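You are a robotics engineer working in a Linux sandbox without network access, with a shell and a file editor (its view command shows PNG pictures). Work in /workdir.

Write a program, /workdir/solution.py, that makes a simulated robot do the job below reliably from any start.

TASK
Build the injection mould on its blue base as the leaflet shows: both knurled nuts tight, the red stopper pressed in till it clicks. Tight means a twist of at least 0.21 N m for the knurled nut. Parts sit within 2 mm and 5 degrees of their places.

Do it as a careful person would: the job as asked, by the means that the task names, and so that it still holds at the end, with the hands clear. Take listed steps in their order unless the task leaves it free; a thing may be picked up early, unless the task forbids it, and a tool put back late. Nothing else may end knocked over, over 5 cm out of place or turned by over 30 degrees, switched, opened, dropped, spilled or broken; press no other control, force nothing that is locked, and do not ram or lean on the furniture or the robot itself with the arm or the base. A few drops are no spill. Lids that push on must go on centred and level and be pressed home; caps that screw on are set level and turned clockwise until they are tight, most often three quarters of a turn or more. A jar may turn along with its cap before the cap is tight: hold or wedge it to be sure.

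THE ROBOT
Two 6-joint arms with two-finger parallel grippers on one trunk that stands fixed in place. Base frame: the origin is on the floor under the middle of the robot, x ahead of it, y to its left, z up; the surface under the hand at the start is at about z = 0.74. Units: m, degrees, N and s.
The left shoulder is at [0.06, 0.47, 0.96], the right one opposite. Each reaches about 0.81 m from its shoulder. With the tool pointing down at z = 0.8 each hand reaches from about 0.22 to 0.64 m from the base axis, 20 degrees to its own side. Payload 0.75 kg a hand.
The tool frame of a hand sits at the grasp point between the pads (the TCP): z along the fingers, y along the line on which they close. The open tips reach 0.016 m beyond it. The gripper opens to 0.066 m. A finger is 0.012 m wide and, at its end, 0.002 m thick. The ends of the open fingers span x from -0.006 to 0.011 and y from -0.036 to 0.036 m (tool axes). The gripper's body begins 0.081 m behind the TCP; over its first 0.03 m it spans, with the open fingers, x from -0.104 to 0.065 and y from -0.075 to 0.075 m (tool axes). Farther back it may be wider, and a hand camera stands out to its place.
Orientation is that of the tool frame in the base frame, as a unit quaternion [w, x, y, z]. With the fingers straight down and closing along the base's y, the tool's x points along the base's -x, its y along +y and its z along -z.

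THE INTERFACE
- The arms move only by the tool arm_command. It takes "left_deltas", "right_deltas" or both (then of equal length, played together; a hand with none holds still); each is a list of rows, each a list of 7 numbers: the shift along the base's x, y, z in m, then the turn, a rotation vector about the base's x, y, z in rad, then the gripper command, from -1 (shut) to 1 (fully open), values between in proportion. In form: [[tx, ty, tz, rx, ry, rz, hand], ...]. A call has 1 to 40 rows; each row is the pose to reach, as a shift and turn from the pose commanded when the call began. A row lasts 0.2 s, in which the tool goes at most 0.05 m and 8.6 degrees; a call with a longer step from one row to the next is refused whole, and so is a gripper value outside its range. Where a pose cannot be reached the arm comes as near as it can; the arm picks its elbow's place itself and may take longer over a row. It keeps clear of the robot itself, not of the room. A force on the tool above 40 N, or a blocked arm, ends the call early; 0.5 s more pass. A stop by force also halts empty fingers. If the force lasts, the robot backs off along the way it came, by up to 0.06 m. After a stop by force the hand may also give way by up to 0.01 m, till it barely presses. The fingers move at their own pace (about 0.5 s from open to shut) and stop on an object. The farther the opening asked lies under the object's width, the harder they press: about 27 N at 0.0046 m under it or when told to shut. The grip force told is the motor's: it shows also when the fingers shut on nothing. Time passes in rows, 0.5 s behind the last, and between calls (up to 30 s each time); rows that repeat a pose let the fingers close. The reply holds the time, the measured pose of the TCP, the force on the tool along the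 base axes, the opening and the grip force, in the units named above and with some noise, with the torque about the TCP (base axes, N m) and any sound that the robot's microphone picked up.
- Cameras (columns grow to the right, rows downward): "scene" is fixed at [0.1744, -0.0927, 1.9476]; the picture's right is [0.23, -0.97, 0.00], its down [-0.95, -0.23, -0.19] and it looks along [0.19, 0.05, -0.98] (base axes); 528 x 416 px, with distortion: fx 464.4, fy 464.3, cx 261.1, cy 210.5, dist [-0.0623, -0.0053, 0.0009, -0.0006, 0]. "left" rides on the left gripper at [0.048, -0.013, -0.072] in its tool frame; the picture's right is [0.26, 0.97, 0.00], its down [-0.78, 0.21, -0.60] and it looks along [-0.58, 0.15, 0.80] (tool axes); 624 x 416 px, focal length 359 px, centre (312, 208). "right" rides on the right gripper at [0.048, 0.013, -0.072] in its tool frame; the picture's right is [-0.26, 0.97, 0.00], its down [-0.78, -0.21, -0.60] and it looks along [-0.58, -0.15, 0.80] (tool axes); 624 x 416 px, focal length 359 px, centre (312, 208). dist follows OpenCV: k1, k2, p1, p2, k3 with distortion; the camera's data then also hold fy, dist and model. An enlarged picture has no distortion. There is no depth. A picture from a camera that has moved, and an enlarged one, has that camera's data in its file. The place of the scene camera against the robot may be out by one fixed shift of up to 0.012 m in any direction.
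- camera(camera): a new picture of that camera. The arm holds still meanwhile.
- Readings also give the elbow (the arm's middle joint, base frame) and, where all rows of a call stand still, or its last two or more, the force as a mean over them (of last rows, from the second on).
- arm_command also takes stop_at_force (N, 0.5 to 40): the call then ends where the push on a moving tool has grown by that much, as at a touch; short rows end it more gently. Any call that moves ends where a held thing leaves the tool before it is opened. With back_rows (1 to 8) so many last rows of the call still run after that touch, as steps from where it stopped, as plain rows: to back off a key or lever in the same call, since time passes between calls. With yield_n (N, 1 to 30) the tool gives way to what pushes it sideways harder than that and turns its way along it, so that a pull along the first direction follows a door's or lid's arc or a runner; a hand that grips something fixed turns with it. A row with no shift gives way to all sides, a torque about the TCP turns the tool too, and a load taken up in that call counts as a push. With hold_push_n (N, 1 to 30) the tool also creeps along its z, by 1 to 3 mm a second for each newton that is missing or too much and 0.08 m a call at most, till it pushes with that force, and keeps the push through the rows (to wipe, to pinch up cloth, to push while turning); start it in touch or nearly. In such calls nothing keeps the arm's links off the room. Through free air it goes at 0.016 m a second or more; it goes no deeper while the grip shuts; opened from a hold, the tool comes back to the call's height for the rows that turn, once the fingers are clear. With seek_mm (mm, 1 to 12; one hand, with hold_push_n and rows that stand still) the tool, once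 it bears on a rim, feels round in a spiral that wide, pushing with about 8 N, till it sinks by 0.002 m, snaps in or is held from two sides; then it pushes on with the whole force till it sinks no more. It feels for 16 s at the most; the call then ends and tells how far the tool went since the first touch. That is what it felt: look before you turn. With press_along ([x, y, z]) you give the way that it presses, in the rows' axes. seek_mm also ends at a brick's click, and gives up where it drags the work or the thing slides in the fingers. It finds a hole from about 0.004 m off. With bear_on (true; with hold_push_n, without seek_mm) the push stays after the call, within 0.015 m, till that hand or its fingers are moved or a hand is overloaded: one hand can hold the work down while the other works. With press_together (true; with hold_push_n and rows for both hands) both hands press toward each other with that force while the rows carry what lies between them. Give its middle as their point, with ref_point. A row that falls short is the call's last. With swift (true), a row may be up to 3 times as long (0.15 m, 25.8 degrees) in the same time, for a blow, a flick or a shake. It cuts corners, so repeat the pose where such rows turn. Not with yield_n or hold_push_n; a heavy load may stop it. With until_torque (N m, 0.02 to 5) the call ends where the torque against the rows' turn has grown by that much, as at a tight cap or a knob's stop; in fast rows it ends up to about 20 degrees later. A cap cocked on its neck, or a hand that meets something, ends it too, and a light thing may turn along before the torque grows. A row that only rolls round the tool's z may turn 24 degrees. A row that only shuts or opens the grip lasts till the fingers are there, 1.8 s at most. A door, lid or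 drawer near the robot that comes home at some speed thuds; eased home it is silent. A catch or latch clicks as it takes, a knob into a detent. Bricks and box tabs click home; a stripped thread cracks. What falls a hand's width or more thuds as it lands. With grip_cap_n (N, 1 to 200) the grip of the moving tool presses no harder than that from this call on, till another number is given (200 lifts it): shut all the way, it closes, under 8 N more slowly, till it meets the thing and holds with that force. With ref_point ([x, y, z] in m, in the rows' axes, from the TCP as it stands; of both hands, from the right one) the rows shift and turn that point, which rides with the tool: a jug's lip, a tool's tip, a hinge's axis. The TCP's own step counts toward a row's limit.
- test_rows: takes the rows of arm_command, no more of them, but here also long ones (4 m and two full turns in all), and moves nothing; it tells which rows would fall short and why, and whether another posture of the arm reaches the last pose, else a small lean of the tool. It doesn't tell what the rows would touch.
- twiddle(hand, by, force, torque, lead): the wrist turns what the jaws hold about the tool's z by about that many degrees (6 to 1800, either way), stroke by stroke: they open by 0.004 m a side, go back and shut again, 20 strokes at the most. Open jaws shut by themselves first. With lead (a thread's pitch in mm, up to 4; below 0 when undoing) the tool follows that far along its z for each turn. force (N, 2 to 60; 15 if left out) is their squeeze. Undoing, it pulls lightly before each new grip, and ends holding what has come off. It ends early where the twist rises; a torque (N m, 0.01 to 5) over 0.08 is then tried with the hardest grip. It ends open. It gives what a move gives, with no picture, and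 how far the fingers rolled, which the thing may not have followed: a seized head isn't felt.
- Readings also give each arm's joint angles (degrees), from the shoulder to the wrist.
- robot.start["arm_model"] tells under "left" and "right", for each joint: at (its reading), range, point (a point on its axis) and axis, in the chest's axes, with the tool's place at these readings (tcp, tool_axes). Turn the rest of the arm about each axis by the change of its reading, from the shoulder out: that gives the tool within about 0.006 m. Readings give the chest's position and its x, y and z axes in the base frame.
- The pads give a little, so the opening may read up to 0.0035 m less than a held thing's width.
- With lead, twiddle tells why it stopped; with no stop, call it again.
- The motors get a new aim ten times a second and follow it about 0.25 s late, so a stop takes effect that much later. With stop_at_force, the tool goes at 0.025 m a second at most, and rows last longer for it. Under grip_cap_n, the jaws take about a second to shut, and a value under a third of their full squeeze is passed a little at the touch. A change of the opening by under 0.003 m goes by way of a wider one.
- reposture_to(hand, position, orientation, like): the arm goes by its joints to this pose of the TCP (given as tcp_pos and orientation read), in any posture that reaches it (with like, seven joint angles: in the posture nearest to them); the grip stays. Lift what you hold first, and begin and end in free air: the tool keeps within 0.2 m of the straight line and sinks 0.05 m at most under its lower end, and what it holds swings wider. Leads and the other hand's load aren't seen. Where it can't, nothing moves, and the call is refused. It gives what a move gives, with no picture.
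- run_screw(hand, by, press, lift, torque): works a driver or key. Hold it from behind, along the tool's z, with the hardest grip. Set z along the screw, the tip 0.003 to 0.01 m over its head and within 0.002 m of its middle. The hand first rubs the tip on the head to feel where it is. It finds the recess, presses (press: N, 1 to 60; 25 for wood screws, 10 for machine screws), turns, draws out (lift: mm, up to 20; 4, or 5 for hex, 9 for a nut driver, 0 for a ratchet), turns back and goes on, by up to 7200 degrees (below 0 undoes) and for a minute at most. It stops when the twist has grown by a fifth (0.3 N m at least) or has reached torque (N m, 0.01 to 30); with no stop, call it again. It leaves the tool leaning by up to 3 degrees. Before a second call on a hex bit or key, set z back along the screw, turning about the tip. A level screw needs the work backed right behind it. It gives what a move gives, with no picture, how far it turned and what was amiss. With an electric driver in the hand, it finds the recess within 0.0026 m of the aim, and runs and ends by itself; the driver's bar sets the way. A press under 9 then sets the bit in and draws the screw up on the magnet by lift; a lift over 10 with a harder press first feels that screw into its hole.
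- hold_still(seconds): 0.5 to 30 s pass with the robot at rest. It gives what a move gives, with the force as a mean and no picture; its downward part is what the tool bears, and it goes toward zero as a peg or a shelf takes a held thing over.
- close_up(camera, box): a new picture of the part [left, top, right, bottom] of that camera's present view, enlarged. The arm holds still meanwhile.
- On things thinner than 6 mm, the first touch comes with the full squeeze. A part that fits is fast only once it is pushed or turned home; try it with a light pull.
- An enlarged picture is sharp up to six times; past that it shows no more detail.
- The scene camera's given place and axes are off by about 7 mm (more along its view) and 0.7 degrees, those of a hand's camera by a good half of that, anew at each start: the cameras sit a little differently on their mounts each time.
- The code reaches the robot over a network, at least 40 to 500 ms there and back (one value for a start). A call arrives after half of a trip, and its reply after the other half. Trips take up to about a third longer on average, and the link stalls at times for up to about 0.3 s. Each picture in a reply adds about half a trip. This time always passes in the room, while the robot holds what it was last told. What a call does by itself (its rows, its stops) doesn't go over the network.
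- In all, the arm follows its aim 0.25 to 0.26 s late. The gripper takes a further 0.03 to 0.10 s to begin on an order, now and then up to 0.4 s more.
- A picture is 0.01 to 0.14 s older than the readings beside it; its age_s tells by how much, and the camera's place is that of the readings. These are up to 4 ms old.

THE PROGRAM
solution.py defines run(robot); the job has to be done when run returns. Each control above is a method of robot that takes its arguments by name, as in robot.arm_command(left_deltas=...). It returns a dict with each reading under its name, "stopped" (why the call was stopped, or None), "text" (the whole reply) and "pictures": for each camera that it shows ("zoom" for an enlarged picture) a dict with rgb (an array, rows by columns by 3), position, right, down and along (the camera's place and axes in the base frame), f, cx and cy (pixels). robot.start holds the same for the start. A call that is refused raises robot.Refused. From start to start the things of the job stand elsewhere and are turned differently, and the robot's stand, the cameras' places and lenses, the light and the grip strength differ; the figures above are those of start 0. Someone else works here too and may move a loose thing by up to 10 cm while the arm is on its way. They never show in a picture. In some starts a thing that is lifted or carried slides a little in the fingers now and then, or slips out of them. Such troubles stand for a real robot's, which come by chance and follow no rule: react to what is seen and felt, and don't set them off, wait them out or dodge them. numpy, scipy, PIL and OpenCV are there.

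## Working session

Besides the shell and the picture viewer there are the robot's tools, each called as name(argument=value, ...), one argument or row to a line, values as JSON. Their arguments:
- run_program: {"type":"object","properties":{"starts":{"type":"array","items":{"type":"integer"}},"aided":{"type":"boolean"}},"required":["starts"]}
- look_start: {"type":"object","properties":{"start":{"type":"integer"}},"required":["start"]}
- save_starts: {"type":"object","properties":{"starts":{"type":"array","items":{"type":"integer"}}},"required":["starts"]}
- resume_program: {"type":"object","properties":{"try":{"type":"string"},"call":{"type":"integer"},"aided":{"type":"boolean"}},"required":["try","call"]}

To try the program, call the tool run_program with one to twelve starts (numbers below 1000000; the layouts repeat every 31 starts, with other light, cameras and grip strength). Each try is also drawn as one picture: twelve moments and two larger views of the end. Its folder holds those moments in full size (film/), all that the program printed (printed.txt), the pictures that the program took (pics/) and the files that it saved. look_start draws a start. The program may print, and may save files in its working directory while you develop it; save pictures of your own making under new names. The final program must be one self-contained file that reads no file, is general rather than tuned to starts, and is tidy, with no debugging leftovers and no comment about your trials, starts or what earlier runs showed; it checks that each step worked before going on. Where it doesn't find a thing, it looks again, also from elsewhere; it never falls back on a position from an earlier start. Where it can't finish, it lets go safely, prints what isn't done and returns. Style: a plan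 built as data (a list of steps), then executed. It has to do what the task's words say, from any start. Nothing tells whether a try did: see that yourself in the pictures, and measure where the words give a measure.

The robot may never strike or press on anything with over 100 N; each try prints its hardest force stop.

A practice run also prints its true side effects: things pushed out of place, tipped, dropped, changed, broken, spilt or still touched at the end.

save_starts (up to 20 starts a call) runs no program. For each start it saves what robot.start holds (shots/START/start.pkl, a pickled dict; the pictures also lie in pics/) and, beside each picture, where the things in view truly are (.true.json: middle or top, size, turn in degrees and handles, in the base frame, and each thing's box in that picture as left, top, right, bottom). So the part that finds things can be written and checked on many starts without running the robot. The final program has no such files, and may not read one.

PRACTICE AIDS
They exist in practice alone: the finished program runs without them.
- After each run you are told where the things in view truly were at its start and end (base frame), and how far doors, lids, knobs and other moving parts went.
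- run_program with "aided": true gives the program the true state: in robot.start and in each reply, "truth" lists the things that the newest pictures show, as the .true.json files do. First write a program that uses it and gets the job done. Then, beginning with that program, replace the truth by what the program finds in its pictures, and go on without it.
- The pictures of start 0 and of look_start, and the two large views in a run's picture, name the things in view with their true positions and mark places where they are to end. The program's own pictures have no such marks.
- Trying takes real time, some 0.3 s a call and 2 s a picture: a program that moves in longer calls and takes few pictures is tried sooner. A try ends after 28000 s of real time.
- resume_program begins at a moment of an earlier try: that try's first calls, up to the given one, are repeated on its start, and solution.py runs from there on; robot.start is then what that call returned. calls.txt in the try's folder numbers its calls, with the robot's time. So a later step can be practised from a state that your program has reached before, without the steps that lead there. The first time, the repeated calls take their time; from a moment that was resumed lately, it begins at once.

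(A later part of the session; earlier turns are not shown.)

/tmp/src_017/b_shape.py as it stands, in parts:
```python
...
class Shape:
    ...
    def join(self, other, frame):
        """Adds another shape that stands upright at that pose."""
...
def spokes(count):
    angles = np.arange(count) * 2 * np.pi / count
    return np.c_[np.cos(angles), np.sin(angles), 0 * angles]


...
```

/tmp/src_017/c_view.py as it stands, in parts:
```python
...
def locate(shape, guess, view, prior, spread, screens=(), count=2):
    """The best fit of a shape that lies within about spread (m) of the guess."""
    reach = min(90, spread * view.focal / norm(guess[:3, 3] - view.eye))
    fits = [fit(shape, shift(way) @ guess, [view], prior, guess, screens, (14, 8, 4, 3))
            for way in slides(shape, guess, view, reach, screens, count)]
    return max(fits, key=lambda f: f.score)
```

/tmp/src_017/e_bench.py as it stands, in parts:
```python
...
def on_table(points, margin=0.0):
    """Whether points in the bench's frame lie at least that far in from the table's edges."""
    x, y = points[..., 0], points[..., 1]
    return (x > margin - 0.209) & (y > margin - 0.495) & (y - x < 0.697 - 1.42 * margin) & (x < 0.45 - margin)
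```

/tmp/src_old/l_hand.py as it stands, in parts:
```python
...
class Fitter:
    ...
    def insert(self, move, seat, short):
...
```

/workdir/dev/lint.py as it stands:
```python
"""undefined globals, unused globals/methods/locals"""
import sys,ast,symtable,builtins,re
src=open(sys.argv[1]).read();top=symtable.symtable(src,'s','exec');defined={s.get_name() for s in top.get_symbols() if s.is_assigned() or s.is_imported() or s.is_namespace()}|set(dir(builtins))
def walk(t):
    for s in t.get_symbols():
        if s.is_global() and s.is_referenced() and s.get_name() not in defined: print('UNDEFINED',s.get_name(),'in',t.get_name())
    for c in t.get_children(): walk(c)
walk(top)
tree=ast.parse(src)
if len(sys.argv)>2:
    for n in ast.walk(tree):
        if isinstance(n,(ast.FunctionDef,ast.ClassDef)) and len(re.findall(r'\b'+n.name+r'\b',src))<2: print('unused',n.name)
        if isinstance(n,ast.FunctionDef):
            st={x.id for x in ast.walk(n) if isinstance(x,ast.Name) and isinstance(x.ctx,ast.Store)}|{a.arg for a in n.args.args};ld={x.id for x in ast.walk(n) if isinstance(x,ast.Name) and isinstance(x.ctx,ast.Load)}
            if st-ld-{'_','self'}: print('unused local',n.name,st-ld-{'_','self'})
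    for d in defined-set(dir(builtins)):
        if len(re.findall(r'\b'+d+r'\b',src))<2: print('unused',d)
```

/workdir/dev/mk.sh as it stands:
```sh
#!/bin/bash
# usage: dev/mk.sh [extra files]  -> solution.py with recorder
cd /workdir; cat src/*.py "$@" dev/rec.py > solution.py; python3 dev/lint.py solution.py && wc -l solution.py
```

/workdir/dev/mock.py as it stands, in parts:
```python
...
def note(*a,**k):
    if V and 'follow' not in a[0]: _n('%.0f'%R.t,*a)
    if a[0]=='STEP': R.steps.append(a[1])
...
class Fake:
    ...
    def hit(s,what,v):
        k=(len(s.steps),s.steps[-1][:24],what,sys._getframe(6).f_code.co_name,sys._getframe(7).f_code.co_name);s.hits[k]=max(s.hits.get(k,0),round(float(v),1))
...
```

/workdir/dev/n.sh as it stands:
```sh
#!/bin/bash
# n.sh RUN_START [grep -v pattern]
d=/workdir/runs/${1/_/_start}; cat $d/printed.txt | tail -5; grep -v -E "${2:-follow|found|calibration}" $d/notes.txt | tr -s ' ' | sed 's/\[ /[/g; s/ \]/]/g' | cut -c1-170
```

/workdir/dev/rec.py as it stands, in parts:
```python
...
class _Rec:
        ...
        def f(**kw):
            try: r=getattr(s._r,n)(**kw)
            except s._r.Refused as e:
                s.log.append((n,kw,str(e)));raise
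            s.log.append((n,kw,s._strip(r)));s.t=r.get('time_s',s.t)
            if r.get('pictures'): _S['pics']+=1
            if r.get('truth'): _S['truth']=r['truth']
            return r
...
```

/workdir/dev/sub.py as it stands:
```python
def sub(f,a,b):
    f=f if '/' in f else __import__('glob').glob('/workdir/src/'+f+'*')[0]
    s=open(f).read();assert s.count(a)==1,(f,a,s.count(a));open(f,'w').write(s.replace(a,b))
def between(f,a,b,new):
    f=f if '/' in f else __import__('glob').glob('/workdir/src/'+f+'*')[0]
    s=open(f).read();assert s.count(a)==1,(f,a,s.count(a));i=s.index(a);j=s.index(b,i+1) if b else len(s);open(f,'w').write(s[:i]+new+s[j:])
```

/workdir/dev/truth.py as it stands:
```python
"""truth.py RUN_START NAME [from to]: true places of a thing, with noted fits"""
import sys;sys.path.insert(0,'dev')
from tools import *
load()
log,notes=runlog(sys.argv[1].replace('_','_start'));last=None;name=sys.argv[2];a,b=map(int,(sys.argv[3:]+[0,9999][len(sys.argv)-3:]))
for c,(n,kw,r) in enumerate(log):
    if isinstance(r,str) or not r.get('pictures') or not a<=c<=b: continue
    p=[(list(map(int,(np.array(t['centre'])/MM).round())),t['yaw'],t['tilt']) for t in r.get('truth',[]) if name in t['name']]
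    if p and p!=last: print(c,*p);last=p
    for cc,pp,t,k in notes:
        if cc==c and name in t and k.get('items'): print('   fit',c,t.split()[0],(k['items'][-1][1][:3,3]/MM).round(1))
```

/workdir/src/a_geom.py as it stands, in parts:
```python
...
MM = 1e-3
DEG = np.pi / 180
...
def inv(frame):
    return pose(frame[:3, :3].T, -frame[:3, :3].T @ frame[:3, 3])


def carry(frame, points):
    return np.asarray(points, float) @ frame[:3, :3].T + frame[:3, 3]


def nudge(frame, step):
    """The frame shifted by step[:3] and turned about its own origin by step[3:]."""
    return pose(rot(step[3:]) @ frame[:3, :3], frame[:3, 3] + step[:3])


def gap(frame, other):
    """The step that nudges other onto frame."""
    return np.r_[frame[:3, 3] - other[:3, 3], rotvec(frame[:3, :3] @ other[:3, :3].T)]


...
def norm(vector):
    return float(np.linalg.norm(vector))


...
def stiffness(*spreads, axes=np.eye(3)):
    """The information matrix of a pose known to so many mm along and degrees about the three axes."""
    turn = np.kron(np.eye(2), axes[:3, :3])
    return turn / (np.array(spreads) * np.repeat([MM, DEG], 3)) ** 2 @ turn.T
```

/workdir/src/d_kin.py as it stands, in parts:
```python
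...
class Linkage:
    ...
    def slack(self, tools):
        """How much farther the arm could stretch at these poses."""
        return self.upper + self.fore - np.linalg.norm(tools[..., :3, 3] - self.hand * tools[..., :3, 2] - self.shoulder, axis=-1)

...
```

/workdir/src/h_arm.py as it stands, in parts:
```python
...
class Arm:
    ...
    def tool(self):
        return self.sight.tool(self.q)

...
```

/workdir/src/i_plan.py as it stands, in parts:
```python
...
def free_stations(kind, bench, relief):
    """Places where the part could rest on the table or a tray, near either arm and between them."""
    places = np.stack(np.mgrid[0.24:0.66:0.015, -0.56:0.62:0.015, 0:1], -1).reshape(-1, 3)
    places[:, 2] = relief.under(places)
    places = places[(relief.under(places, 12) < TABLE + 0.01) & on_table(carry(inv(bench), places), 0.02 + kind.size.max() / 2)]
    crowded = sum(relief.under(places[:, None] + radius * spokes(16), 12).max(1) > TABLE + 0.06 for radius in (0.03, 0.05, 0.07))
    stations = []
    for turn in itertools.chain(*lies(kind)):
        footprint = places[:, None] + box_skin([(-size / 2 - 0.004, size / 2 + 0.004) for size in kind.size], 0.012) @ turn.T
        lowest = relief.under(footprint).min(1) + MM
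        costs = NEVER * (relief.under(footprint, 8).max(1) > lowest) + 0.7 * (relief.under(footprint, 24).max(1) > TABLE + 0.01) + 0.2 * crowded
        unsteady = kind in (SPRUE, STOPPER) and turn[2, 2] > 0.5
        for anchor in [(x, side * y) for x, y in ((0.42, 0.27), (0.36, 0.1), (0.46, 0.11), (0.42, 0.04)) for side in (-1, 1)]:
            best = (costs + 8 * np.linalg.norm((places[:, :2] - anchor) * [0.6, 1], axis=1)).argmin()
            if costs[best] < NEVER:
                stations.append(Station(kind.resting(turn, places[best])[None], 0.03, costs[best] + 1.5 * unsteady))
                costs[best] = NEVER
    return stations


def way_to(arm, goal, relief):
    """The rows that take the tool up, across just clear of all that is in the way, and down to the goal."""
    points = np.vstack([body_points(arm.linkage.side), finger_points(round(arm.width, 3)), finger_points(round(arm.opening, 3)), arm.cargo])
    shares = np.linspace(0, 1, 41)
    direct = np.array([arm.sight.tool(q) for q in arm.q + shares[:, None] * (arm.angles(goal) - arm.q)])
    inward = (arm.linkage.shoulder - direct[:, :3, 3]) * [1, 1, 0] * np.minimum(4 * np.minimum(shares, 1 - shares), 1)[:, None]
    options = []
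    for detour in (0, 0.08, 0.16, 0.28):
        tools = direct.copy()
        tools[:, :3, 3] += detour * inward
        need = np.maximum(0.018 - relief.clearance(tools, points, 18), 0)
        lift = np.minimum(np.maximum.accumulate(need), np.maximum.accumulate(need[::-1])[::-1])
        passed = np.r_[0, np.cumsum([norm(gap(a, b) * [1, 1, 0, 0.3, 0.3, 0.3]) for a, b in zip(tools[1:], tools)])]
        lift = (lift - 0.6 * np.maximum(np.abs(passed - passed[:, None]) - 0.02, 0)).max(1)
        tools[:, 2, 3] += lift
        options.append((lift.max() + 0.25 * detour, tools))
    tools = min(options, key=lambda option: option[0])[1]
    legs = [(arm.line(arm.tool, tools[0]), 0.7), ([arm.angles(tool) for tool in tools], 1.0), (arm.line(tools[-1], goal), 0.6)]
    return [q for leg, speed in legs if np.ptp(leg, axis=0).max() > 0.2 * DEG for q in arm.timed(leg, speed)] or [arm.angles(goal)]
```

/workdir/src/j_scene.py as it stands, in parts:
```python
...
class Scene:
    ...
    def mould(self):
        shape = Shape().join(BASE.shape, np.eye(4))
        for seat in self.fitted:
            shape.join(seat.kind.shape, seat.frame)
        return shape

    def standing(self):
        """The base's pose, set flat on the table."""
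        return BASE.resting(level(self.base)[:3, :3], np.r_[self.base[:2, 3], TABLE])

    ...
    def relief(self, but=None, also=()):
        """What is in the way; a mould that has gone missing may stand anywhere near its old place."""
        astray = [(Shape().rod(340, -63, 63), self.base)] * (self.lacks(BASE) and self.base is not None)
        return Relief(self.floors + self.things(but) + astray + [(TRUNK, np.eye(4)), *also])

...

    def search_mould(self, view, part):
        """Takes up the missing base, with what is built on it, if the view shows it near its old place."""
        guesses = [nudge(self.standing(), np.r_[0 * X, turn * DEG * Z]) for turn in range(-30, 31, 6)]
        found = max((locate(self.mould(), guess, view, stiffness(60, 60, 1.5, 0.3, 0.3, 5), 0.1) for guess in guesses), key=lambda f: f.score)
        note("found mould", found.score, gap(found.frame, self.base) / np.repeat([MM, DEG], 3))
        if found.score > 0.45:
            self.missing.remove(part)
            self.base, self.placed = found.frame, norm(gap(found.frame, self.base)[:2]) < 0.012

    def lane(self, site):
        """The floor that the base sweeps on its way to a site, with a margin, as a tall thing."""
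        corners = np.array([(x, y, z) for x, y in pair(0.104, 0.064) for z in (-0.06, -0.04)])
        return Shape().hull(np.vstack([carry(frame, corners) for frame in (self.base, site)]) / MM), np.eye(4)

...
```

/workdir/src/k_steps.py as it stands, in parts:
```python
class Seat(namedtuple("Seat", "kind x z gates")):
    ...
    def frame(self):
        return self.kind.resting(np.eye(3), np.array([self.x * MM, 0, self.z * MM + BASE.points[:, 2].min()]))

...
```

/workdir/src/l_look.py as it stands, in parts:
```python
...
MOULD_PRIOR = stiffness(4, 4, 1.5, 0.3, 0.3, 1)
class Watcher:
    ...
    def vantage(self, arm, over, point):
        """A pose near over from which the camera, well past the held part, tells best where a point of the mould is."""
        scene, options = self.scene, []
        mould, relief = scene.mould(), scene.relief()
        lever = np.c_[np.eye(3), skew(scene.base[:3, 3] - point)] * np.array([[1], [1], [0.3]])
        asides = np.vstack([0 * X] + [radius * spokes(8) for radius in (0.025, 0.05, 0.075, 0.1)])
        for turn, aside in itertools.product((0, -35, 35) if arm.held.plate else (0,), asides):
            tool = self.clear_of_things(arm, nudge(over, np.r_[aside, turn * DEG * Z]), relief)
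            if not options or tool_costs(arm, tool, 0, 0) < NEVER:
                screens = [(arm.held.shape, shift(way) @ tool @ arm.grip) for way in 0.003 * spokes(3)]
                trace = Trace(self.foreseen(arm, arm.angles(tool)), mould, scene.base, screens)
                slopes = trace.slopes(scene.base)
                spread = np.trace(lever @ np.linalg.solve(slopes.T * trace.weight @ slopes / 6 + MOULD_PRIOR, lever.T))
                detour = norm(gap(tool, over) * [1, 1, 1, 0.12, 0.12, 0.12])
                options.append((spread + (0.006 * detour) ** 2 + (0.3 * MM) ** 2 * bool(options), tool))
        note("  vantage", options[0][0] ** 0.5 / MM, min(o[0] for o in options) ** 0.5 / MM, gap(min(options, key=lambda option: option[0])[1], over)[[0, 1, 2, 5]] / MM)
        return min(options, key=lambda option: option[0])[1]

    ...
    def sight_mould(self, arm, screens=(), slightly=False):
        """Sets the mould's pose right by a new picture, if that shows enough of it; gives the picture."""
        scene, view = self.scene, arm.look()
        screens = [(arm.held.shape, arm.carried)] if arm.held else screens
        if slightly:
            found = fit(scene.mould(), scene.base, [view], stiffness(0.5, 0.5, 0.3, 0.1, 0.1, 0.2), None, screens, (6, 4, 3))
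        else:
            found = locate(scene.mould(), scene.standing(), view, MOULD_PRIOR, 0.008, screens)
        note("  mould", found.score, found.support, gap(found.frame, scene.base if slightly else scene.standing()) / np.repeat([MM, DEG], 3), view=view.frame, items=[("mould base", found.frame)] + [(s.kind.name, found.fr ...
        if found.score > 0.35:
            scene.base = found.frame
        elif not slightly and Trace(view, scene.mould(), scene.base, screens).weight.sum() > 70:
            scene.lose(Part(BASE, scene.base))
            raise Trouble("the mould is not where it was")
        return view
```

View /workdir/runs/027_start50/film.png

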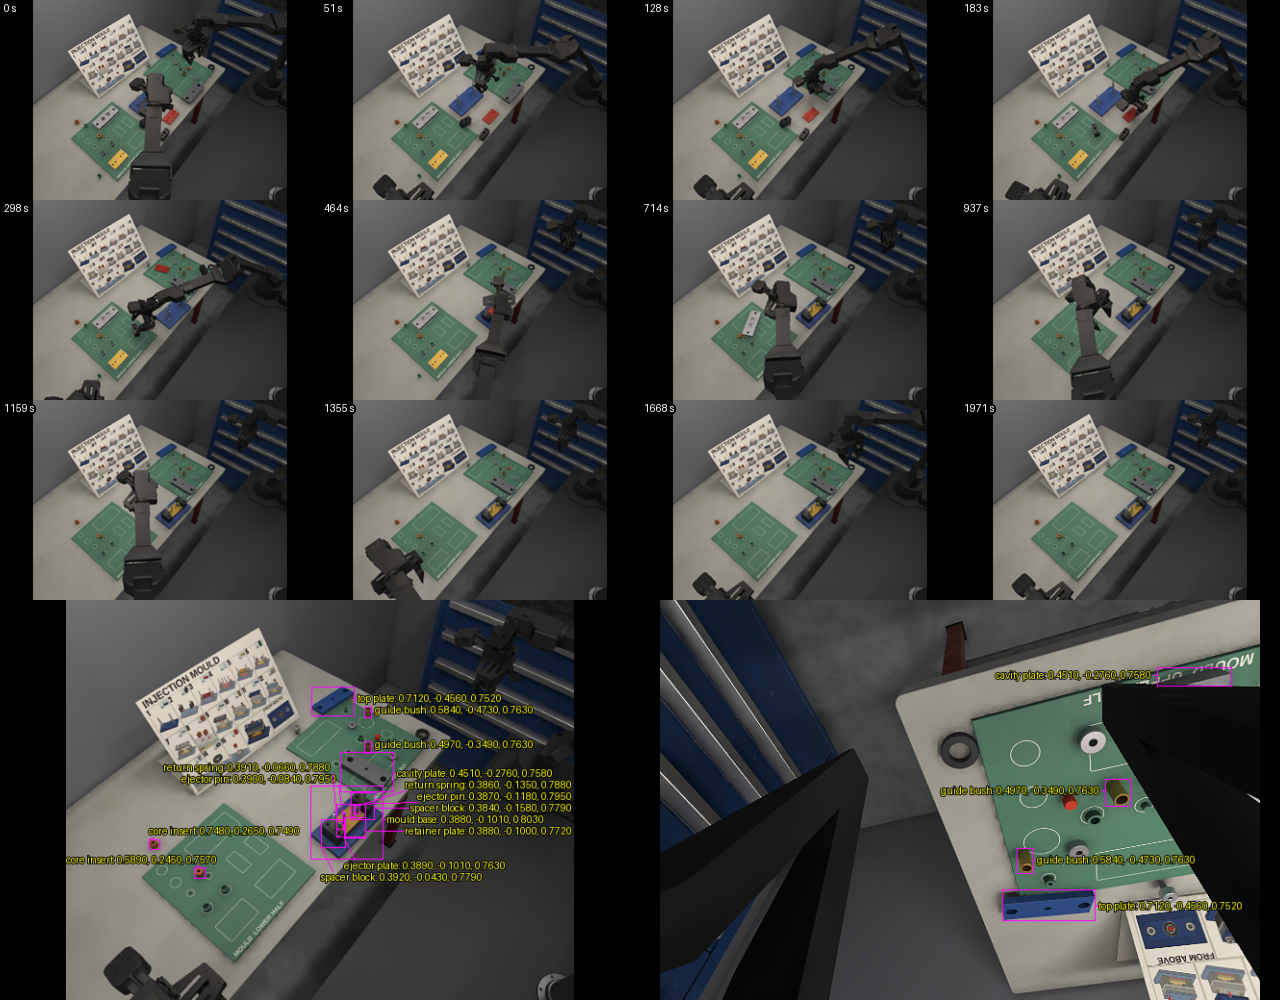

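```bash
cd /workdir; cat > dev/slips.py <<'E'
import sys,glob,re,numpy as np
for d in sorted(glob.glob('runs/01[5-7]_*')+glob.glob('runs/02[1-9]_*')+glob.glob('runs/0[3-9]*')):
    try: L=[l.replace('[',' ').replace(']',' ').split() for l in open(d+'/notes.txt')]
    except Exception: continue
    out=[];n=0;k=0;tip=''
    for i,w in enumerate(L):
        if len(w)<5: continue
        if w[3]=='route' and 'tip' in w: tip=w[w.index('tip')+3]
        if w[3]=='gripped': t0=float(w[0]);n+=1;k=0;name=w[5] if w[5]!='plate' else w[4]
        if w[3]=='grip':
            v=np.array(w[-6:],float);k+=1
            if np.linalg.norm(v[:3])>2.8: out.append(f'{name}#{k}@{float(w[0])-t0:.0f}s:{np.linalg.norm(v[:3]):.1f}'+(f'/{v[4]:.0f}deg' if abs(v[4])>4 else ''))
        if w[3]=='TROUBLE' and ('left the tool' in ' '.join(w) or 'slipped' in w): out.append(f'SLIP {name}#{k}@{float(w[0])-t0:.1f}s')
    if out or n>20: print(d[5:],n,'picks:',*out)
E
python3 dev/slips.py; cat src/e_bench.py | tail -22
```

```text
015_start12 13 picks: SLIP insert#0@3.3s
015_start22 14 picks: cavity#1@6s:6.5
016_start14 4 picks: SLIP block#0@3.4s
017_start12 31 picks: SLIP block#0@2.6s SLIP nut#0@2.4s SLIP nut#0@2.4s nut#1@6s:4.0 SLIP ring#0@3.6s
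017_start22 23 picks: SLIP block#0@2.5s block#1@6s:4.3 core#2@26s:5.1
022_start0 25 picks: nut#1@5s:2.9 ring#1@6s:3.2
022_start1 13 picks: SLIP pin#0@9.5s SLIP pin#0@10.2s
022_start21 22 picks: block#1@9s:3.7
022_start4 27 picks: SLIP retainer#0@3.4s spring#2@20s:4.6 spring#3@32s:3.9 SLIP insert#0@2.7s
024_start1 37 picks: SLIP pin#0@9.4s SLIP pin#0@11.0s spring#1@7s:4.1/-13deg
024_start40 26 picks: core#1@4s:6.4 SLIP bush#0@3.5s bush#1@6s:3.3
024_start51 28 picks: bush#1@5s:2.9 nut#1@5s:3.3 stopper#1@11s:2.9
024_start52 28 picks: SLIP block#0@3.5s SLIP retainer#0@2.2s core#1@4s:4.5 SLIP bush#0@2.8s
026_start41 27 picks: SLIP ejector#0@4.1s SLIP ejector#0@2.5s SLIP retainer#0@2.5s spring#2@19s:3.0/9deg
026_start44 28 picks:
026_start46 26 picks:
026_start47 30 picks: top#2@25s:4.4/-29deg top#2@17s:10.9/32deg top#2@16s:3.1/29deg nut#1@6s:4.1
027_start50 17 picks: SLIP ejector#0@3.0s block#1@6s:3.7 block#2@11s:6.2 SLIP core#0@2.6s core#1@6s:9.5 SLIP core#1@8.0s
027_start57 25 picks: pin#1@7s:2.8 SLIP ring#0@3.6s
027_start58 28 picks: SLIP block#0@2.9s core#1@6s:4.7 SLIP bush#0@2.6s nut#1@4s:3.7 nut#1@4s:2.9
027_start59 26 picks: bush#1@5s:4.1 spring#2@20s:5.0/21deg spring#3@33s:6.8/-24deg bush#1@5s:2.9
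def leaflet_shape():
    up, face = rot(Y * 28 * DEG) @ Z * 297, -rot(Y * 28 * DEG) @ X
    left, right = np.array([0, 210, 3]), np.array([0, -210, 3])
    shape = Shape().line(left, right, face, face).line(left, left + up, face, face).line(right, right + up, face, face)
    for shares in zip(np.arange(6) / 6, np.arange(1, 7) / 6):
        shape.hull([(corner + share * up) * [1, 1, raised] for corner in (left, right) for share in shares for raised in (0, 1)])
    return shape


LEAFLET = leaflet_shape()


def off_trays(points):
    """How far points in the bench's frame lie outside the trays' outlines; below zero on a tray."""
    beyond = np.abs(np.stack([points[..., 0], np.abs(points[..., 1]) - TRAY_OFFSET * MM], -1)) - TRAY[:2] / 2 * MM
    return np.linalg.norm(np.maximum(beyond, 0), axis=-1) + np.minimum(beyond.max(-1), 0)


def on_table(points, margin=0.0):
    """Whether points in the bench's frame lie at least that far in from the table's edges."""
    x, y = points[..., 0], points[..., 1]
    return (x > margin - 0.209) & (y > margin - 0.495) & (y - x < 0.697 - 1.42 * margin) & (x < 0.45 - margin)
```

```bash
cd /workdir; dev/n.sh 027_50 'calibration|roll|settled|follow' | grep -E "site|lags|hold|p3[0-3] mould" | cut -c1-150; python3 dev/truth.py 027_50 "mould base" 100 130;  python3 dev/v.py 027_50 33 36
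```

```text
 70.4 c40 p18 site [388.38 -102.49 803.9] from [549.13 -62.53 802.85]
 112.5 c52 p21 site [388.38 -102.49 803.9] from [549.13 -62.53 802.85]
 140.5 c67 p24 site [388.38 -102.49 803.9] from [549.13 -62.53 802.85]
 173.0 c83 p27 site [388.38 -102.49 803.9] from [549.13 -62.53 802.85]
 203.5 c98 p30 site [388.38 -102.49 803.9] from [549.13 -62.53 802.85]
 203.5 c98 p30 hold 1.89 [-0.32 -0.38 -0.87 0.06 0. -0.]
 203.5 c98 p30 hold 1.71 [0.42 0. -0.91 -0.06 0. -0.]
 215.2 c101 p31 mould 0.63 169.78 [0.23 0.35 -0.48 0.07 -0.12 0.09]
 224.6 c105 p32 mould 0.62 122.25 [0.69 -2.92 -0.23 0.01 -0.22 -0.37]
 232.8 c108 p32 lags [-12. -6.11 0.] [-0.23 -3.74 0.] [9.6, -9.5, -6.9] [8.1, 7.9, -8.4]
 234.3 c109 p32 lags [-8.76 -5.14 0.] [3.2 -2.83 0.] [9.3, -8.1, -5.3] [7.1, 8.8, -8.8]
 235.8 c110 p32 lags [-6.5 -4.86 0.] [4.36 -2.46 0.] [10.1, -4.7, -4.4] [4.3, 8.4, -8.4]
 245.3 c117 p33 mould 0.36 69.52 [-6.85 0.93 -2.1 -0.11 0.06 1.69]
 293.5 c139 p40 site None from [386.45 -97.83 804.1]
101 ([550, -66, 803], -92.0, 0)
117 ([388, -101, 803], -94.0, 0)
```

View /tmp/m.png

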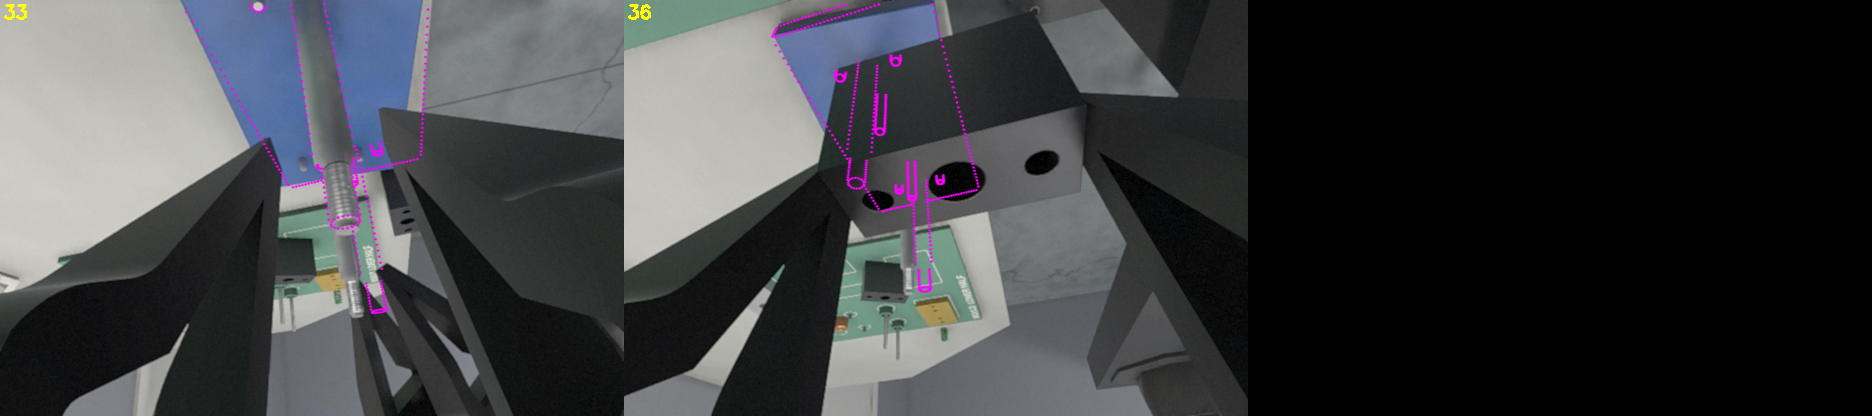

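```bash
cd /workdir; grep -n "on_table\|way_to" src/*.py dev/mock.py dev/x*.py | cut -c1-210; sed -n 20,110p dev/mock.py
```

```text
src/e_bench.py:43:def on_table(points, margin=0.0):
src/f_calib.py:131:        bare = pixels[on_table(points, 0.01) & (off_trays(points) > 0.01) & (points[:, 0] < 0.21)]
src/g_find.py:85:        self.allowed = on_table(local, -0.003)
src/g_find.py:139:        doubts = sum(norm(frame[:3, 3] - decoy) < 0.015 for decoy in self.decoys) + (not on_table(carry(inv(self.bench), frame[:3, 3]), 0.002))
src/i_plan.py:151:            if fouled[count] > 0.9 * fouled[count - 1] or not on_table(carry(inv(bench), end[:3, 3]), 0.022):
src/i_plan.py:182:    places = places[(relief.under(places, 12) < TABLE + 0.01) & on_table(carry(inv(bench), places), 0.02 + kind.size.max() / 2)]
src/i_plan.py:198:def way_to(arm, goal, relief):
src/j_scene.py:123:            if off_trays(carry(local, corners)).min() > 0.009 and on_table(carry(local, corners), 0.012).all():
src/l_look.py:103:        arm.follow(way_to(arm, goal, self.scene.relief()))
dev/x9.py:9:        path=way_to(arm,job.at(job.seat.gates[0]+22)@inv(arm.grip),f.scene.relief());arm.follow(path[:int(len(path)*(.3+.2*len(_drops)))]);arm.set_jaws(arm.girth+.02);arm.set_jaws(0)
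    def __init__(s,start):
        s.start=dict(start,pictures={c:rgb(p) for c,p in start['pictures'].items()});s.t=0;s.pics=0;s.shut={};s.steps=[];s.hits={}
    def bind(s,f):
        s.f=f;s.A={a.hand:a for a in f.arms};s.q={h:a.q for h,a in s.A.items()};s.cmd={h:a.linkage.tool(a.q) for h,a in s.A.items()};s.w={h:OPEN for h in s.A};s.g={h:0 for h in s.A}
    def reply(s,stopped=None,text=''):
        r=dict(time_s=s.t,stopped=stopped,text=text,pictures={})
        for h,a in s.A.items():
            T=a.linkage.tool(s.q[h]);sd=a.linkage.side
            r.update({h+'_tcp_pos':T[:3,3],h+'_orientation':np.roll(Rotation.from_matrix(T[:3,:3]).as_quat(),1),h+'_joint angles':np.insert(s.q[h]*[sd,1,1,sd,1,sd]/DEG,2,0),h+'_grip_width':s.w[h],h+'_grasp_force':0,h+'_ft_force':[0,0,0],h+'_moment':[0,0,.4]})
        return r
    def go(s,h,T):
        a=s.A[h];L=a.linkage;aim=L.angles(T);aim[5]=s.q[h][5]+wrap(aim[5]-s.q[h][5])
        if norm(gap(L.tool(aim),T))>.003: s.hit('unreach',norm(gap(L.tool(aim),T))/MM)
        over=np.maximum(L.limits[:,0]-aim,aim-L.limits[:,1])
        if over.max()>0: s.hit('limit%d'%over.argmax(),over.max()/DEG)
        tq=L.torques(aim,a.load)-Arm.BORNE*L.torques(aim);eq=aim+tq/Arm.SPRINGS;fr=Arm.FRICTION+Arm.BINDING*abs(tq)
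        s.q[h]=np.clip(s.q[h],eq-fr,eq+fr);s.cmd[h]=T
    def hit(s,what,v):
        k=(len(s.steps),s.steps[-1][:24],what,sys._getframe(6).f_code.co_name,sys._getframe(7).f_code.co_name);s.hits[k]=max(s.hits.get(k,0),round(float(v),1))
    def arm_command(s,**kw):
        rel=s.f.scene.relief()
        for h,a in s.A.items():
            rows=kw.get(h+'_deltas')
            if rows is None: continue
            rows=np.array(rows);assert 1<=len(rows)<=40 and np.isfinite(rows).all() and abs(rows[:,6]).max()<=1,rows
            T0=s.cmd[h]
            for row in rows:
                T=nudge(T0,row[:6]);d=gap(T,s.cmd[h])
                if norm(d[:3])>.05 or norm(d[3:])>(8.6 if row[:3].any() else 24)*DEG: s.hit('REFUSED %.0f mm'%(norm(d[:3])/MM),norm(d[3:])/DEG)
                s.go(h,T);want=(row[6]+1)/2*OPEN
                if want>.001 and s.shut.get(h): s.g[h]=0
                s.shut[h]=want<.001
                s.w[h]=want if want>.001 else s.g[h];tool=a.sight.tool(s.q[h])
                for nm,P in (('body',body_points(a.linkage.side)),('finger',fpts(round(s.w[h],3)))):
                    c=rel.clearance(tool,P,0)
                    if c<-.004 and not any(x.name in('screw_down','tow','grasp_pillar','drag_plate') or x.name=='draw_base' and 'arm.' in x.line for x in traceback.extract_stack()): s.hit(nm,-c/MM);V and print('HIT',nm,c,[x.name for x in traceback.extract_stack()][-7:],'row',row[:3]/MM,'w',s.w[h],(P[(carry(tool,P)[:,2]-rel.under(carry(tool,P))).argmin()]/MM).round(),tool[:3,2:].T.round(3).tolist())
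            n=len(rows)
        s.t+=.2*n+.9
        for h,a in s.A.items():
            if a.held and s.g[h] and random.random()<RATE/6: s.g[h]=s.w[h]=0;s.lastseen(a.held);s.cmd[h]=a.linkage.tool(s.q[h]);return s.reply('held thing left the tool')
        if 'until_torque' in kw and random.random()<.2:
            for h,a in s.A.items():
                if h+'_deltas' in kw: s.q[h][5]-=.3;s.cmd[h]=a.linkage.tool(s.q[h])
            return s.reply('torque')
        return s.reply(text='heard: snap')
    def lastseen(s,kind): pass
    def reposture_to(s,hand,position,orientation,like):
        s.go(hand,pose(Rotation.from_quat(np.roll(orientation,-1)).as_matrix(),position));s.t+=2;return s.reply()
    def twiddle(s,hand,**kw):
        s.t+=30;s.w[hand]=.036;s.g[hand]=0;a=s.A[hand];s.go(hand,shift(Z*(TABLE+.131-a.tool[2,3]))@s.cmd[hand]);return s.reply('the twist rose','the twist rose')
    def hold_still(s,seconds): s.t+=seconds;return s.reply()
    def camera(s,camera): s.pics+=1;s.t+=.5;return dict(pictures={camera:s.start['pictures'][camera]})
    def close_up(s,camera,box):
        assert 0<=box[0]<box[2]<=624 and 0<=box[1]<box[3]<=416 or s.start['pictures'][camera]['rgb'].shape[1]!=624,box
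        s.pics+=1;s.t+=.5;return dict(pictures={'zoom':s.start['pictures'][camera]})
_fit=fit
def fake_fit(shape,start,views,prior,expected=None,screens=(),reaches=()):
    Trace(views[0],shape,start,screens)
    if not hasattr(views[0],'ok'): views[0].ok=random.random()>=RATE
    return Fit(start if expected is None else expected,.7*views[0].ok,100,np.eye(6))
overlap=lambda *a:1
_pick=Handler.pick
def pick(self,part,move):
    R.g[move.arm.hand]=move.girth;R.home.setdefault(part.kind,[]).append(part.frame);_pick(self,part,move)
Handler.pick=pick
_gp=Handler.grasp_pillar
def gp(self,arm,site): R.g[arm.hand]=PILLAR;return _gp(self,arm,site)
Handler.grasp_pillar=gp
_lose=Scene.lose
def lose(self,part):
    f=part.frame
    if part.kind is not BASE and not poised(part.kind,f,self.relief(part)) and norm(gap(f,self.base)[:2])>.07 and part.kind in R.home: f=R.home[part.kind][-1]
    R.lost.append((part.kind,f));_lose(self,part)
Scene.lose=lose
def find(self,kinds,least):
    out=[x for x in R.lost if x[0] in kinds and random.random()>3*RATE][:1];R.lost=[x for x in R.lost if not any(x is o for o in out)];return [(*x,random.choice([.4,.7])) for x in out]
Search.find=find
for s in map(int,args):
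    random.seed(s);fit=_fit;run_='010' if s<12 else '011';b,S,Vw,log=calibrated(s,run_);R=Fake(log[0][2]);R.lost=[];R.home={}
    leaf=find_leaflet(Vw,b.frame);fit=fake_fit
    def take_stock(f):
        f.arms=both_arms(R)
        for a,x in zip(f.arms,S): a.sight,a.linkage=x,x.linkage;a.q=a.aim=a.angles(a.rest);a.adrift=False
        f.scene=sc=Scene(b,leaf);K={k.name:k for k in KINDS};R.bind(f)
        for n,fr,m in pickle.load(open(f'/workdir/runs/{run_}_start{s}/found.pkl','rb')):
            sc.missing.remove([p for p in sc.missing if p.kind.name==n][0])
            if n=='mould base': sc.base=fr
            else: sc.loose.append(Part(K[n],fr))
    PLAN[0]=PLAN[0]._replace(act=take_stock);t0=time.time()
    if os.environ.get('NONUT'): PLAN=[p._replace(act=functools.partial(Fitter.put_in,**p.act.keywords)) if p.words[:5] in('screw','press') else p for p in PLAN]
    print('=== start',s)
```

```bash
cd /workdir; cat > /tmp/e.py <<'E'
import sys;sys.path.insert(0,'dev')
from sub import *
sub('src/e_bench.py','''def on_table(points, margin=0.0):
    """Whether points in the bench's frame lie at least that far in from the table's edges."""
    x, y = points[..., 0], points[..., 1]
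    return (x > margin - 0.209) & (y > margin - 0.495) & (y - x < 0.697 - 1.42 * margin) & (x < 0.45 - margin)''','''def inland(points):
    """How far points in the bench's frame lie in from the table's edges."""
    x, y = points[..., 0], points[..., 1]
    return np.min([x + 0.209, y + 0.495, (0.697 + x - y) / 1.42, 0.45 - x], 0)''')
sub('f_','on_table(points, 0.01)','(inland(points) > 0.01)')
sub('g_','on_table(local, -0.003)','inland(local) > -0.003')
sub('g_','(not on_table(carry(inv(self.bench), frame[:3, 3]), 0.002))','int(inland(carry(inv(self.bench), frame[:3, 3])) < 0.002)')
sub('i_','not on_table(carry(inv(bench), end[:3, 3]), 0.022)','inland(carry(inv(bench), end[:3, 3])) < 0.022')
sub('i_','on_table(carry(inv(bench), places), 0.02 + kind.size.max() / 2)]','(inland(carry(inv(bench), places)) > 0.02 + kind.size.max() / 2)]')
sub('i_','''    stations = []
    for turn in itertools.chain''','''    risks, stations = 0.2 * crowded + 20 * np.maximum(0.09 - inland(carry(inv(bench), places)), 0), []
    for turn in itertools.chain''')
sub('i_','+ 0.2 * crowded\n        unsteady','+ risks\n        unsteady')
sub('j_','on_table(carry(local, corners), 0.012).all()','inland(carry(local, corners)).min() > 0.012')
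sub('i_','''def way_to(arm, goal, relief):
    """The rows that take the tool up, across just clear of all that is in the way, and down to the goal."""''','''def way_to(arm, goal, bench, relief):
    """The rows that take the tool up, across just clear of all that is in the way, and down to the goal. A load stays over the table."""''')
sub('i_','''        options.append((lift.max() + 0.25 * detour, tools))''','''        brink = min(inland(carry(inv(bench), (tools @ arm.grip)[:, :3, 3])).min(), 0.07) if arm.held else 0
        options.append((lift.max() + 0.25 * abs(detour) - 2 * brink, tools))''')
sub('i_','for detour in (0, 0.08, 0.16, 0.28):','for detour in (0, 0.08, 0.16, 0.28, -0.08, -0.16):')
sub('l_','way_to(arm, goal, self.scene.relief())','way_to(arm, goal, self.scene.bench.frame, self.scene.relief())')
sub('l_','''        for turn, aside in itertools.product((0, -35, 35) if arm.held.plate else (0,), asides):''','''        room = inland(carry(inv(scene.bench.frame), point + asides))
        for turn, aside in itertools.product((0, -35, 35) if arm.held.plate else (0,), asides[room >= min(room[0], 0.08) - 0.005]):''')
sub('l_','''        """A pose near over from which the camera, well past the held part, tells best where a point of the mould is."""''','''        """A pose near over, no nearer the table's edge, from which the camera sees best past the held part where a point of the mould is."""''')
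sub('l_','[radius * spokes(8) for radius in (0.025, 0.05, 0.075, 0.1)]','[radius * spokes(12) for radius in (0.025, 0.05, 0.075, 0.1)]')
between('j_','    def search_mould','    def lane','''    def match_mould(self, view, spread, screens=()):
        """The best fit of the mould within about spread of its last place, also if it has turned."""
        guesses = [nudge(self.standing(), np.r_[0 * X, turn * DEG * Z]) for turn in range(-30, 31, 5)]
        found = max((locate(self.mould(), guess, view, stiffness(50, 50, 1.5, 0.3, 0.3, 5), spread, screens) for guess in guesses),
                    key=lambda f: f.score * (f.support > 40))
        note("matched mould", found.score, found.support, gap(found.frame, self.base) / np.repeat([MM, DEG], 3))
        return found if found.score > 0.45 and found.support > 40 else None

    def search_mould(self, view, part):
        """Takes up the missing base, with what is built on it, if the view shows it."""
        if found := self.match_mould(view, 0.1):
            self.missing.remove(part)
            self.base, self.placed = found.frame, norm(gap(found.frame, self.base)[:2]) < 0.012

''')
sub('l_','''            found = locate(scene.mould(), scene.standing(), view, MOULD_PRIOR, 0.008, screens)
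''','''            found = locate(scene.mould(), scene.standing(), view, MOULD_PRIOR, 0.008, screens)
            if found.score < 0.5 and (moved := scene.match_mould(view, 0.02, screens)) and moved.score > found.score + 0.1:
                found = moved
''')
sub('dev/mock.py',"                for nm,P in (('body'","""                if a.held:
                    e=inland(carry(inv(s.f.scene.bench.frame),(tool@a.grip)[:3,3]));s.e0=getattr(s,'e0',None) or e
                    if e<min(.05,s.e0-.005): s.hit('EDGE',50-e/MM)
                elif not a.partner.held: s.e0=None
                for nm,P in (('body'""")
E
python3 /tmp/e.py; export OMP_NUM_THREADS=1; dev/mk.sh; (python3 dev/mock.py 0 1 2 3 4 5 6 7 8 9 10 11 2>&1 | cut -c1-150 > /tmp/a.txt) & (python3 dev/mock.py 12 13 14 15 16 17 18 19 20 21 22 23 2>&1 | cut -c1-150 >/tmp/b.txt); wait; cat /tmp/a.txt /tmp/b.txt | grep -v "^sim\|is built"
```

```text
2368 solution.py
=== start 0
=== start 1
=== start 2
=== start 3
=== start 4
    (6, 'put the ejector plate on', 'limit1', 'put_down', 'fetch') 0.3
=== start 5
=== start 6
=== start 7
    (3, 'put the first spacer blo', 'finger', 'fetch', 'put_in') 26.4
=== start 8
=== start 9
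=== start 10
=== start 11
    (17, 'lay the cavity plate on ', 'finger', 'fetch', 'lay_centred') 24.3
=== start 12
=== start 13
=== start 14
=== start 15
    (18, 'lay the cavity plate on ', 'finger', 'fetch', 'lay_centred') 6.4
=== start 16
=== start 17
    (7, 'stand the second ejector', 'finger', 'let_go', 'stand_in_recess') 4.2
=== start 18
    (16, 'put the first core inser', 'limit1', 'line_up', 'fetch') 0.2
=== start 19
    (4, 'draw the base within eas', 'finger', 'shift_part', '<genexpr>') 13.4
=== start 20
    (12, 'put the retainer plate o', 'finger', 'pick', 'pick') 48.0
=== start 21
=== start 22
=== start 23
    (3, 'draw the base within eas', 'finger', 'shift_part', '<genexpr>') 12.6
```

```bash
cd /workdir; export OMP_NUM_THREADS=1; sed -n 1,19p dev/mock.py; (python3 dev/mock.py -v 7 11 2>&1 | grep -B2 HIT | cut -c1-260 | head -30) & (python3 dev/mock.py -v 20 19 2>&1 | grep -B2 HIT | cut -c1-260 | head -30 > /tmp/b.txt); wait; cat /tmp/b.txt
```

```text
"""mock.py [-f RATE] S.. : whole plan against a kinematic fake robot; vision gives back what is expected, failing at RATE"""
import sys;sys.path.insert(0,'dev')
from tools import *
import traceback,random
load()
args=sys.argv[1:];RATE=0
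if args[0]=='-f': RATE=float(args[1]);args=args[2:]
V=len(args)==1
_n=note
def note(*a,**k):
    if V and 'follow' not in a[0]: _n('%.0f'%R.t,*a)
    if a[0]=='STEP': R.steps.append(a[1])
_dump=lambda f:0
@functools.lru_cache(None)
def fpts(w):
    rows=np.transpose([np.interp(np.arange(16,-54,-3),FINGER[::-1,0],c[::-1]) for c in FINGER.T]);rows[:,3]=np.maximum(rows[:,3],3);rows[:,4]=np.maximum(rows[:,4],3)
    return np.vstack([finger_section(r,w,s) for r in rows for s in(-1,1)])*MM
class Fake:
    class Refused(Exception): pass
```

```bash
cd /workdir; export OMP_NUM_THREADS=1; (for s in 7 11; do python3 dev/mock.py $s 2>&1 | grep -B2 -m3 HIT | cut -c1-290 ; done) & (for s in 20 19; do python3 dev/mock.py $s 2>&1 | grep -B2 -m3 HIT | cut -c1-290; done > /tmp/b.txt); wait; cat /tmp/b.txt; grep -n -A32 "^class Relief" src/*.py | cut -d- -f3-
```

```text
48   confirm spacer block 0.7 [0. 0. 0. 0. 0. 0.]
51    settled 1.0 [-0.03 -0.03 -0.05 -0.01  0.    0.01]
HIT finger -0.02642287204851934 ['put_in', 'fetch', 'pick', 'pick', 'set_jaws', 'drive', 'arm_command'] row [0. 0. 0.] w 0.0559 [  8. -31.  16.] [[0.118, 0.501, -0.857], [0.511, -0.007, 0.789]]
540   confirm cavity plate 0.7 [0. 0. 0. 0. 0. 0.]
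542    settled 1.0 [-0.09 -0.01 -0.01 -0.03  0.34 -0.01]
HIT finger -0.024303305992013025 ['lay_centred', 'fetch', 'pick', 'pick', 'set_jaws', 'drive', 'arm_command'] row [0. 0. 0.] w 0.056 [ -3. -31.  16.] [[-0.005, 0.096, -0.995], [0.511, -0.473, 0.763]]
361 STEP put the retainer plate over the pins 1
361   route retainer plate [0, 47, 1] 13.59 left lean 44 45 slack 72 25 roll -144 64 tip [-20.59   0.     0.09] checked 10 77
HIT finger -0.048032067545938695 ['pick', 'pick', 'approach', 'travel', 'follow', 'drive', 'arm_command'] row [ 34.3    66.416 -56.296] w 0.066 [  8. -36.  16.] [[0.002, -0.114, -0.993], [0.424, -0.025, 0.831]]
60   confirm spacer block 0.7 [0. 0. 0. 0. 0. 0.]
63    settled 1.0 [-0.01  0.02  0.01 -0.03  0.14  0.28]
HIT finger -0.01336285060070519 ['<genexpr>', 'shift_part', 'pick', 'pick', 'set_jaws', 'drive', 'arm_command'] row [0. 0. 0.] w 0.026 [ -9. -16.   1.] [[-0.068, -0.112, -0.991], [0.458, 0.048, 0.78]]
src/g_find.py:9:class Relief:
    """The height of the highest thing over each square of a grid on the table."""

    STEP, CORNER, CELLS = 1.5 * MM, np.array([0.0, -0.8]), (700, 1100)

    def __init__(self, things):
        self.heights = np.full(self.CELLS, TABLE, np.float32)
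        solids = [carry(frame, corners) for shape, frame in things for corners in shape.solids()]
        for corners in sorted(solids, key=lambda c: c[:, 2].max()):
            fill(self.heights, ((corners[:, :2] - self.CORNER) / self.STEP)[:, ::-1], float(corners[:, 2].max()))
        self.grown = {0: self.heights}

    def under(self, points, margin=0):
        """The greatest height within margin (mm) of each point."""
        if margin not in self.grown:
            self.grown[margin] = cv2.dilate(self.heights, disc(2 * round(margin * MM / self.STEP) + 1))
        cells = np.clip(((points[..., :2] - self.CORNER) / self.STEP + 0.5).astype(int), 0, np.subtract(self.CELLS, 1))
        return self.grown[margin][cells[..., 0], cells[..., 1]]

    def clearance(self, frames, points, margin):
        """How far the points, carried by each of the frames, could sink before they touch."""
        points = points @ np.swapaxes(frames[..., :3, :3], -1, -2) + frames[..., None, :3, 3]
        return (points[..., 2] - self.under(points, margin)).min(-1)


def disc(across):
    return cv2.getStructuringElement(cv2.MORPH_ELLIPSE, (int(across) // 2 * 2 + 1,) * 2)


def painted(view, kind):
    """Which pixels have the paint of that kind of part, in patches that are not too thin for it."""
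    paint, thinnest = key = kind.paint, 3.2 if kind is PIN else 6 if kind.paint == "steel" else 2
    if key not in view.masks:
```

```bash
cd /workdir; export OMP_NUM_THREADS=1; cat > /tmp/e.py <<'E'
import sys;sys.path.insert(0,'dev')
from sub import *
sub('i_','''        options.append((lift.max() + 0.25 * abs(detour) - 2 * brink, tools))''','''        options.append((lift.max() + 0.25 * abs(detour) - 2 * brink - 10 * min(arm.linkage.slack(tools).min(), 0.006), tools))
        note("     way", detour, options[-1][0], lift.max(), brink, arm.linkage.slack(tools).min()) if DEBUG else 0''')
E
python3 /tmp/e.py; sed -i 's/if DEBUG else 0//' src/i_plan.py; python3 dev/mock.py 20 2>&1 | grep -A16 "STEP put the retainer plate over the pins 1" | cut -c1-250; sed -i '/note("     way"/d' src/i_plan.py
```

```text
360 STEP put the retainer plate over the pins 1
360   route retainer plate [0, 47, 1] 13.59 left lean 44 45 slack 72 25 roll -144 64 tip [-20.59   0.     0.09] checked 10 77
360      way 0 0.02 0.08 0 0.02
360      way 0.08 0.02 0.06 0 0.02
360      way 0.16 0.03 0.05 0 0.02
360      way 0.28 0.06 0.05 0 0.02
360      way -0.08 0.37 0.08 0 -0.03
360      way -0.16 0.72 0.03 0 -0.06
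370   confirm retainer plate 0.7 [0. 0. 0. 0. 0. 0.]
373    settled 1.0 [-0.09  0.06 -0.05  0.02 -0.01  0.01]
376   gripped retainer plate 50.0 of 50.0 0
376      way 0 -0.08 0.12 0.07 0.03
376      way 0.08 -0.06 0.12 0.07 0.03
376      way 0.16 -0.01 0.12 0.05 0.03
376      way 0.28 0.11 0.12 0.01 0.03
376      way -0.08 0.13 0.12 0.07 -0.01
376      way -0.16 0.67 0.14 0.07 -0.06
```

```bash
cd /workdir; export OMP_NUM_THREADS=1; sed -i "s/x.name in('screw_down','tow','grasp_pillar','drag_plate')/x.name in('screw_down','tow','grasp_pillar','drag_plate') or x.name=='pick' and 'set_jaws(0)' in x.line/" dev/mock.py; cat > dev/mockall.sh <<'E'
#!/bin/bash
cd /workdir; export OMP_NUM_THREADS=1
(python3 dev/mock.py "$@" 0 1 2 3 4 5 6 7 8 9 10 11 2>&1 | cut -c1-150 > /tmp/a.txt) & (python3 dev/mock.py "$@" 12 13 14 15 16 17 18 19 20 21 22 23 2>&1 | cut -c1-150 >/tmp/b.txt); wait; cat /tmp/a.txt /tmp/b.txt | grep -v "^sim" | tr '\n' ' ' | sed 's/The mould is built./OK/g; s/=== start/\n/g' | grep -v "^ [0-9]* OK $"; echo built $(cat /tmp/a.txt /tmp/b.txt | grep -c "is built")
E
chmod +x dev/mockall.sh; dev/mk.sh; dev/mockall.sh
```

```text
2368 solution.py

 4 OK     (6, 'put the ejector plate on', 'limit1', 'put_down', 'fetch') 0.3 
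 17 OK     (7, 'stand the second ejector', 'finger', 'let_go', 'stand_in_recess') 4.2 
built 24
```

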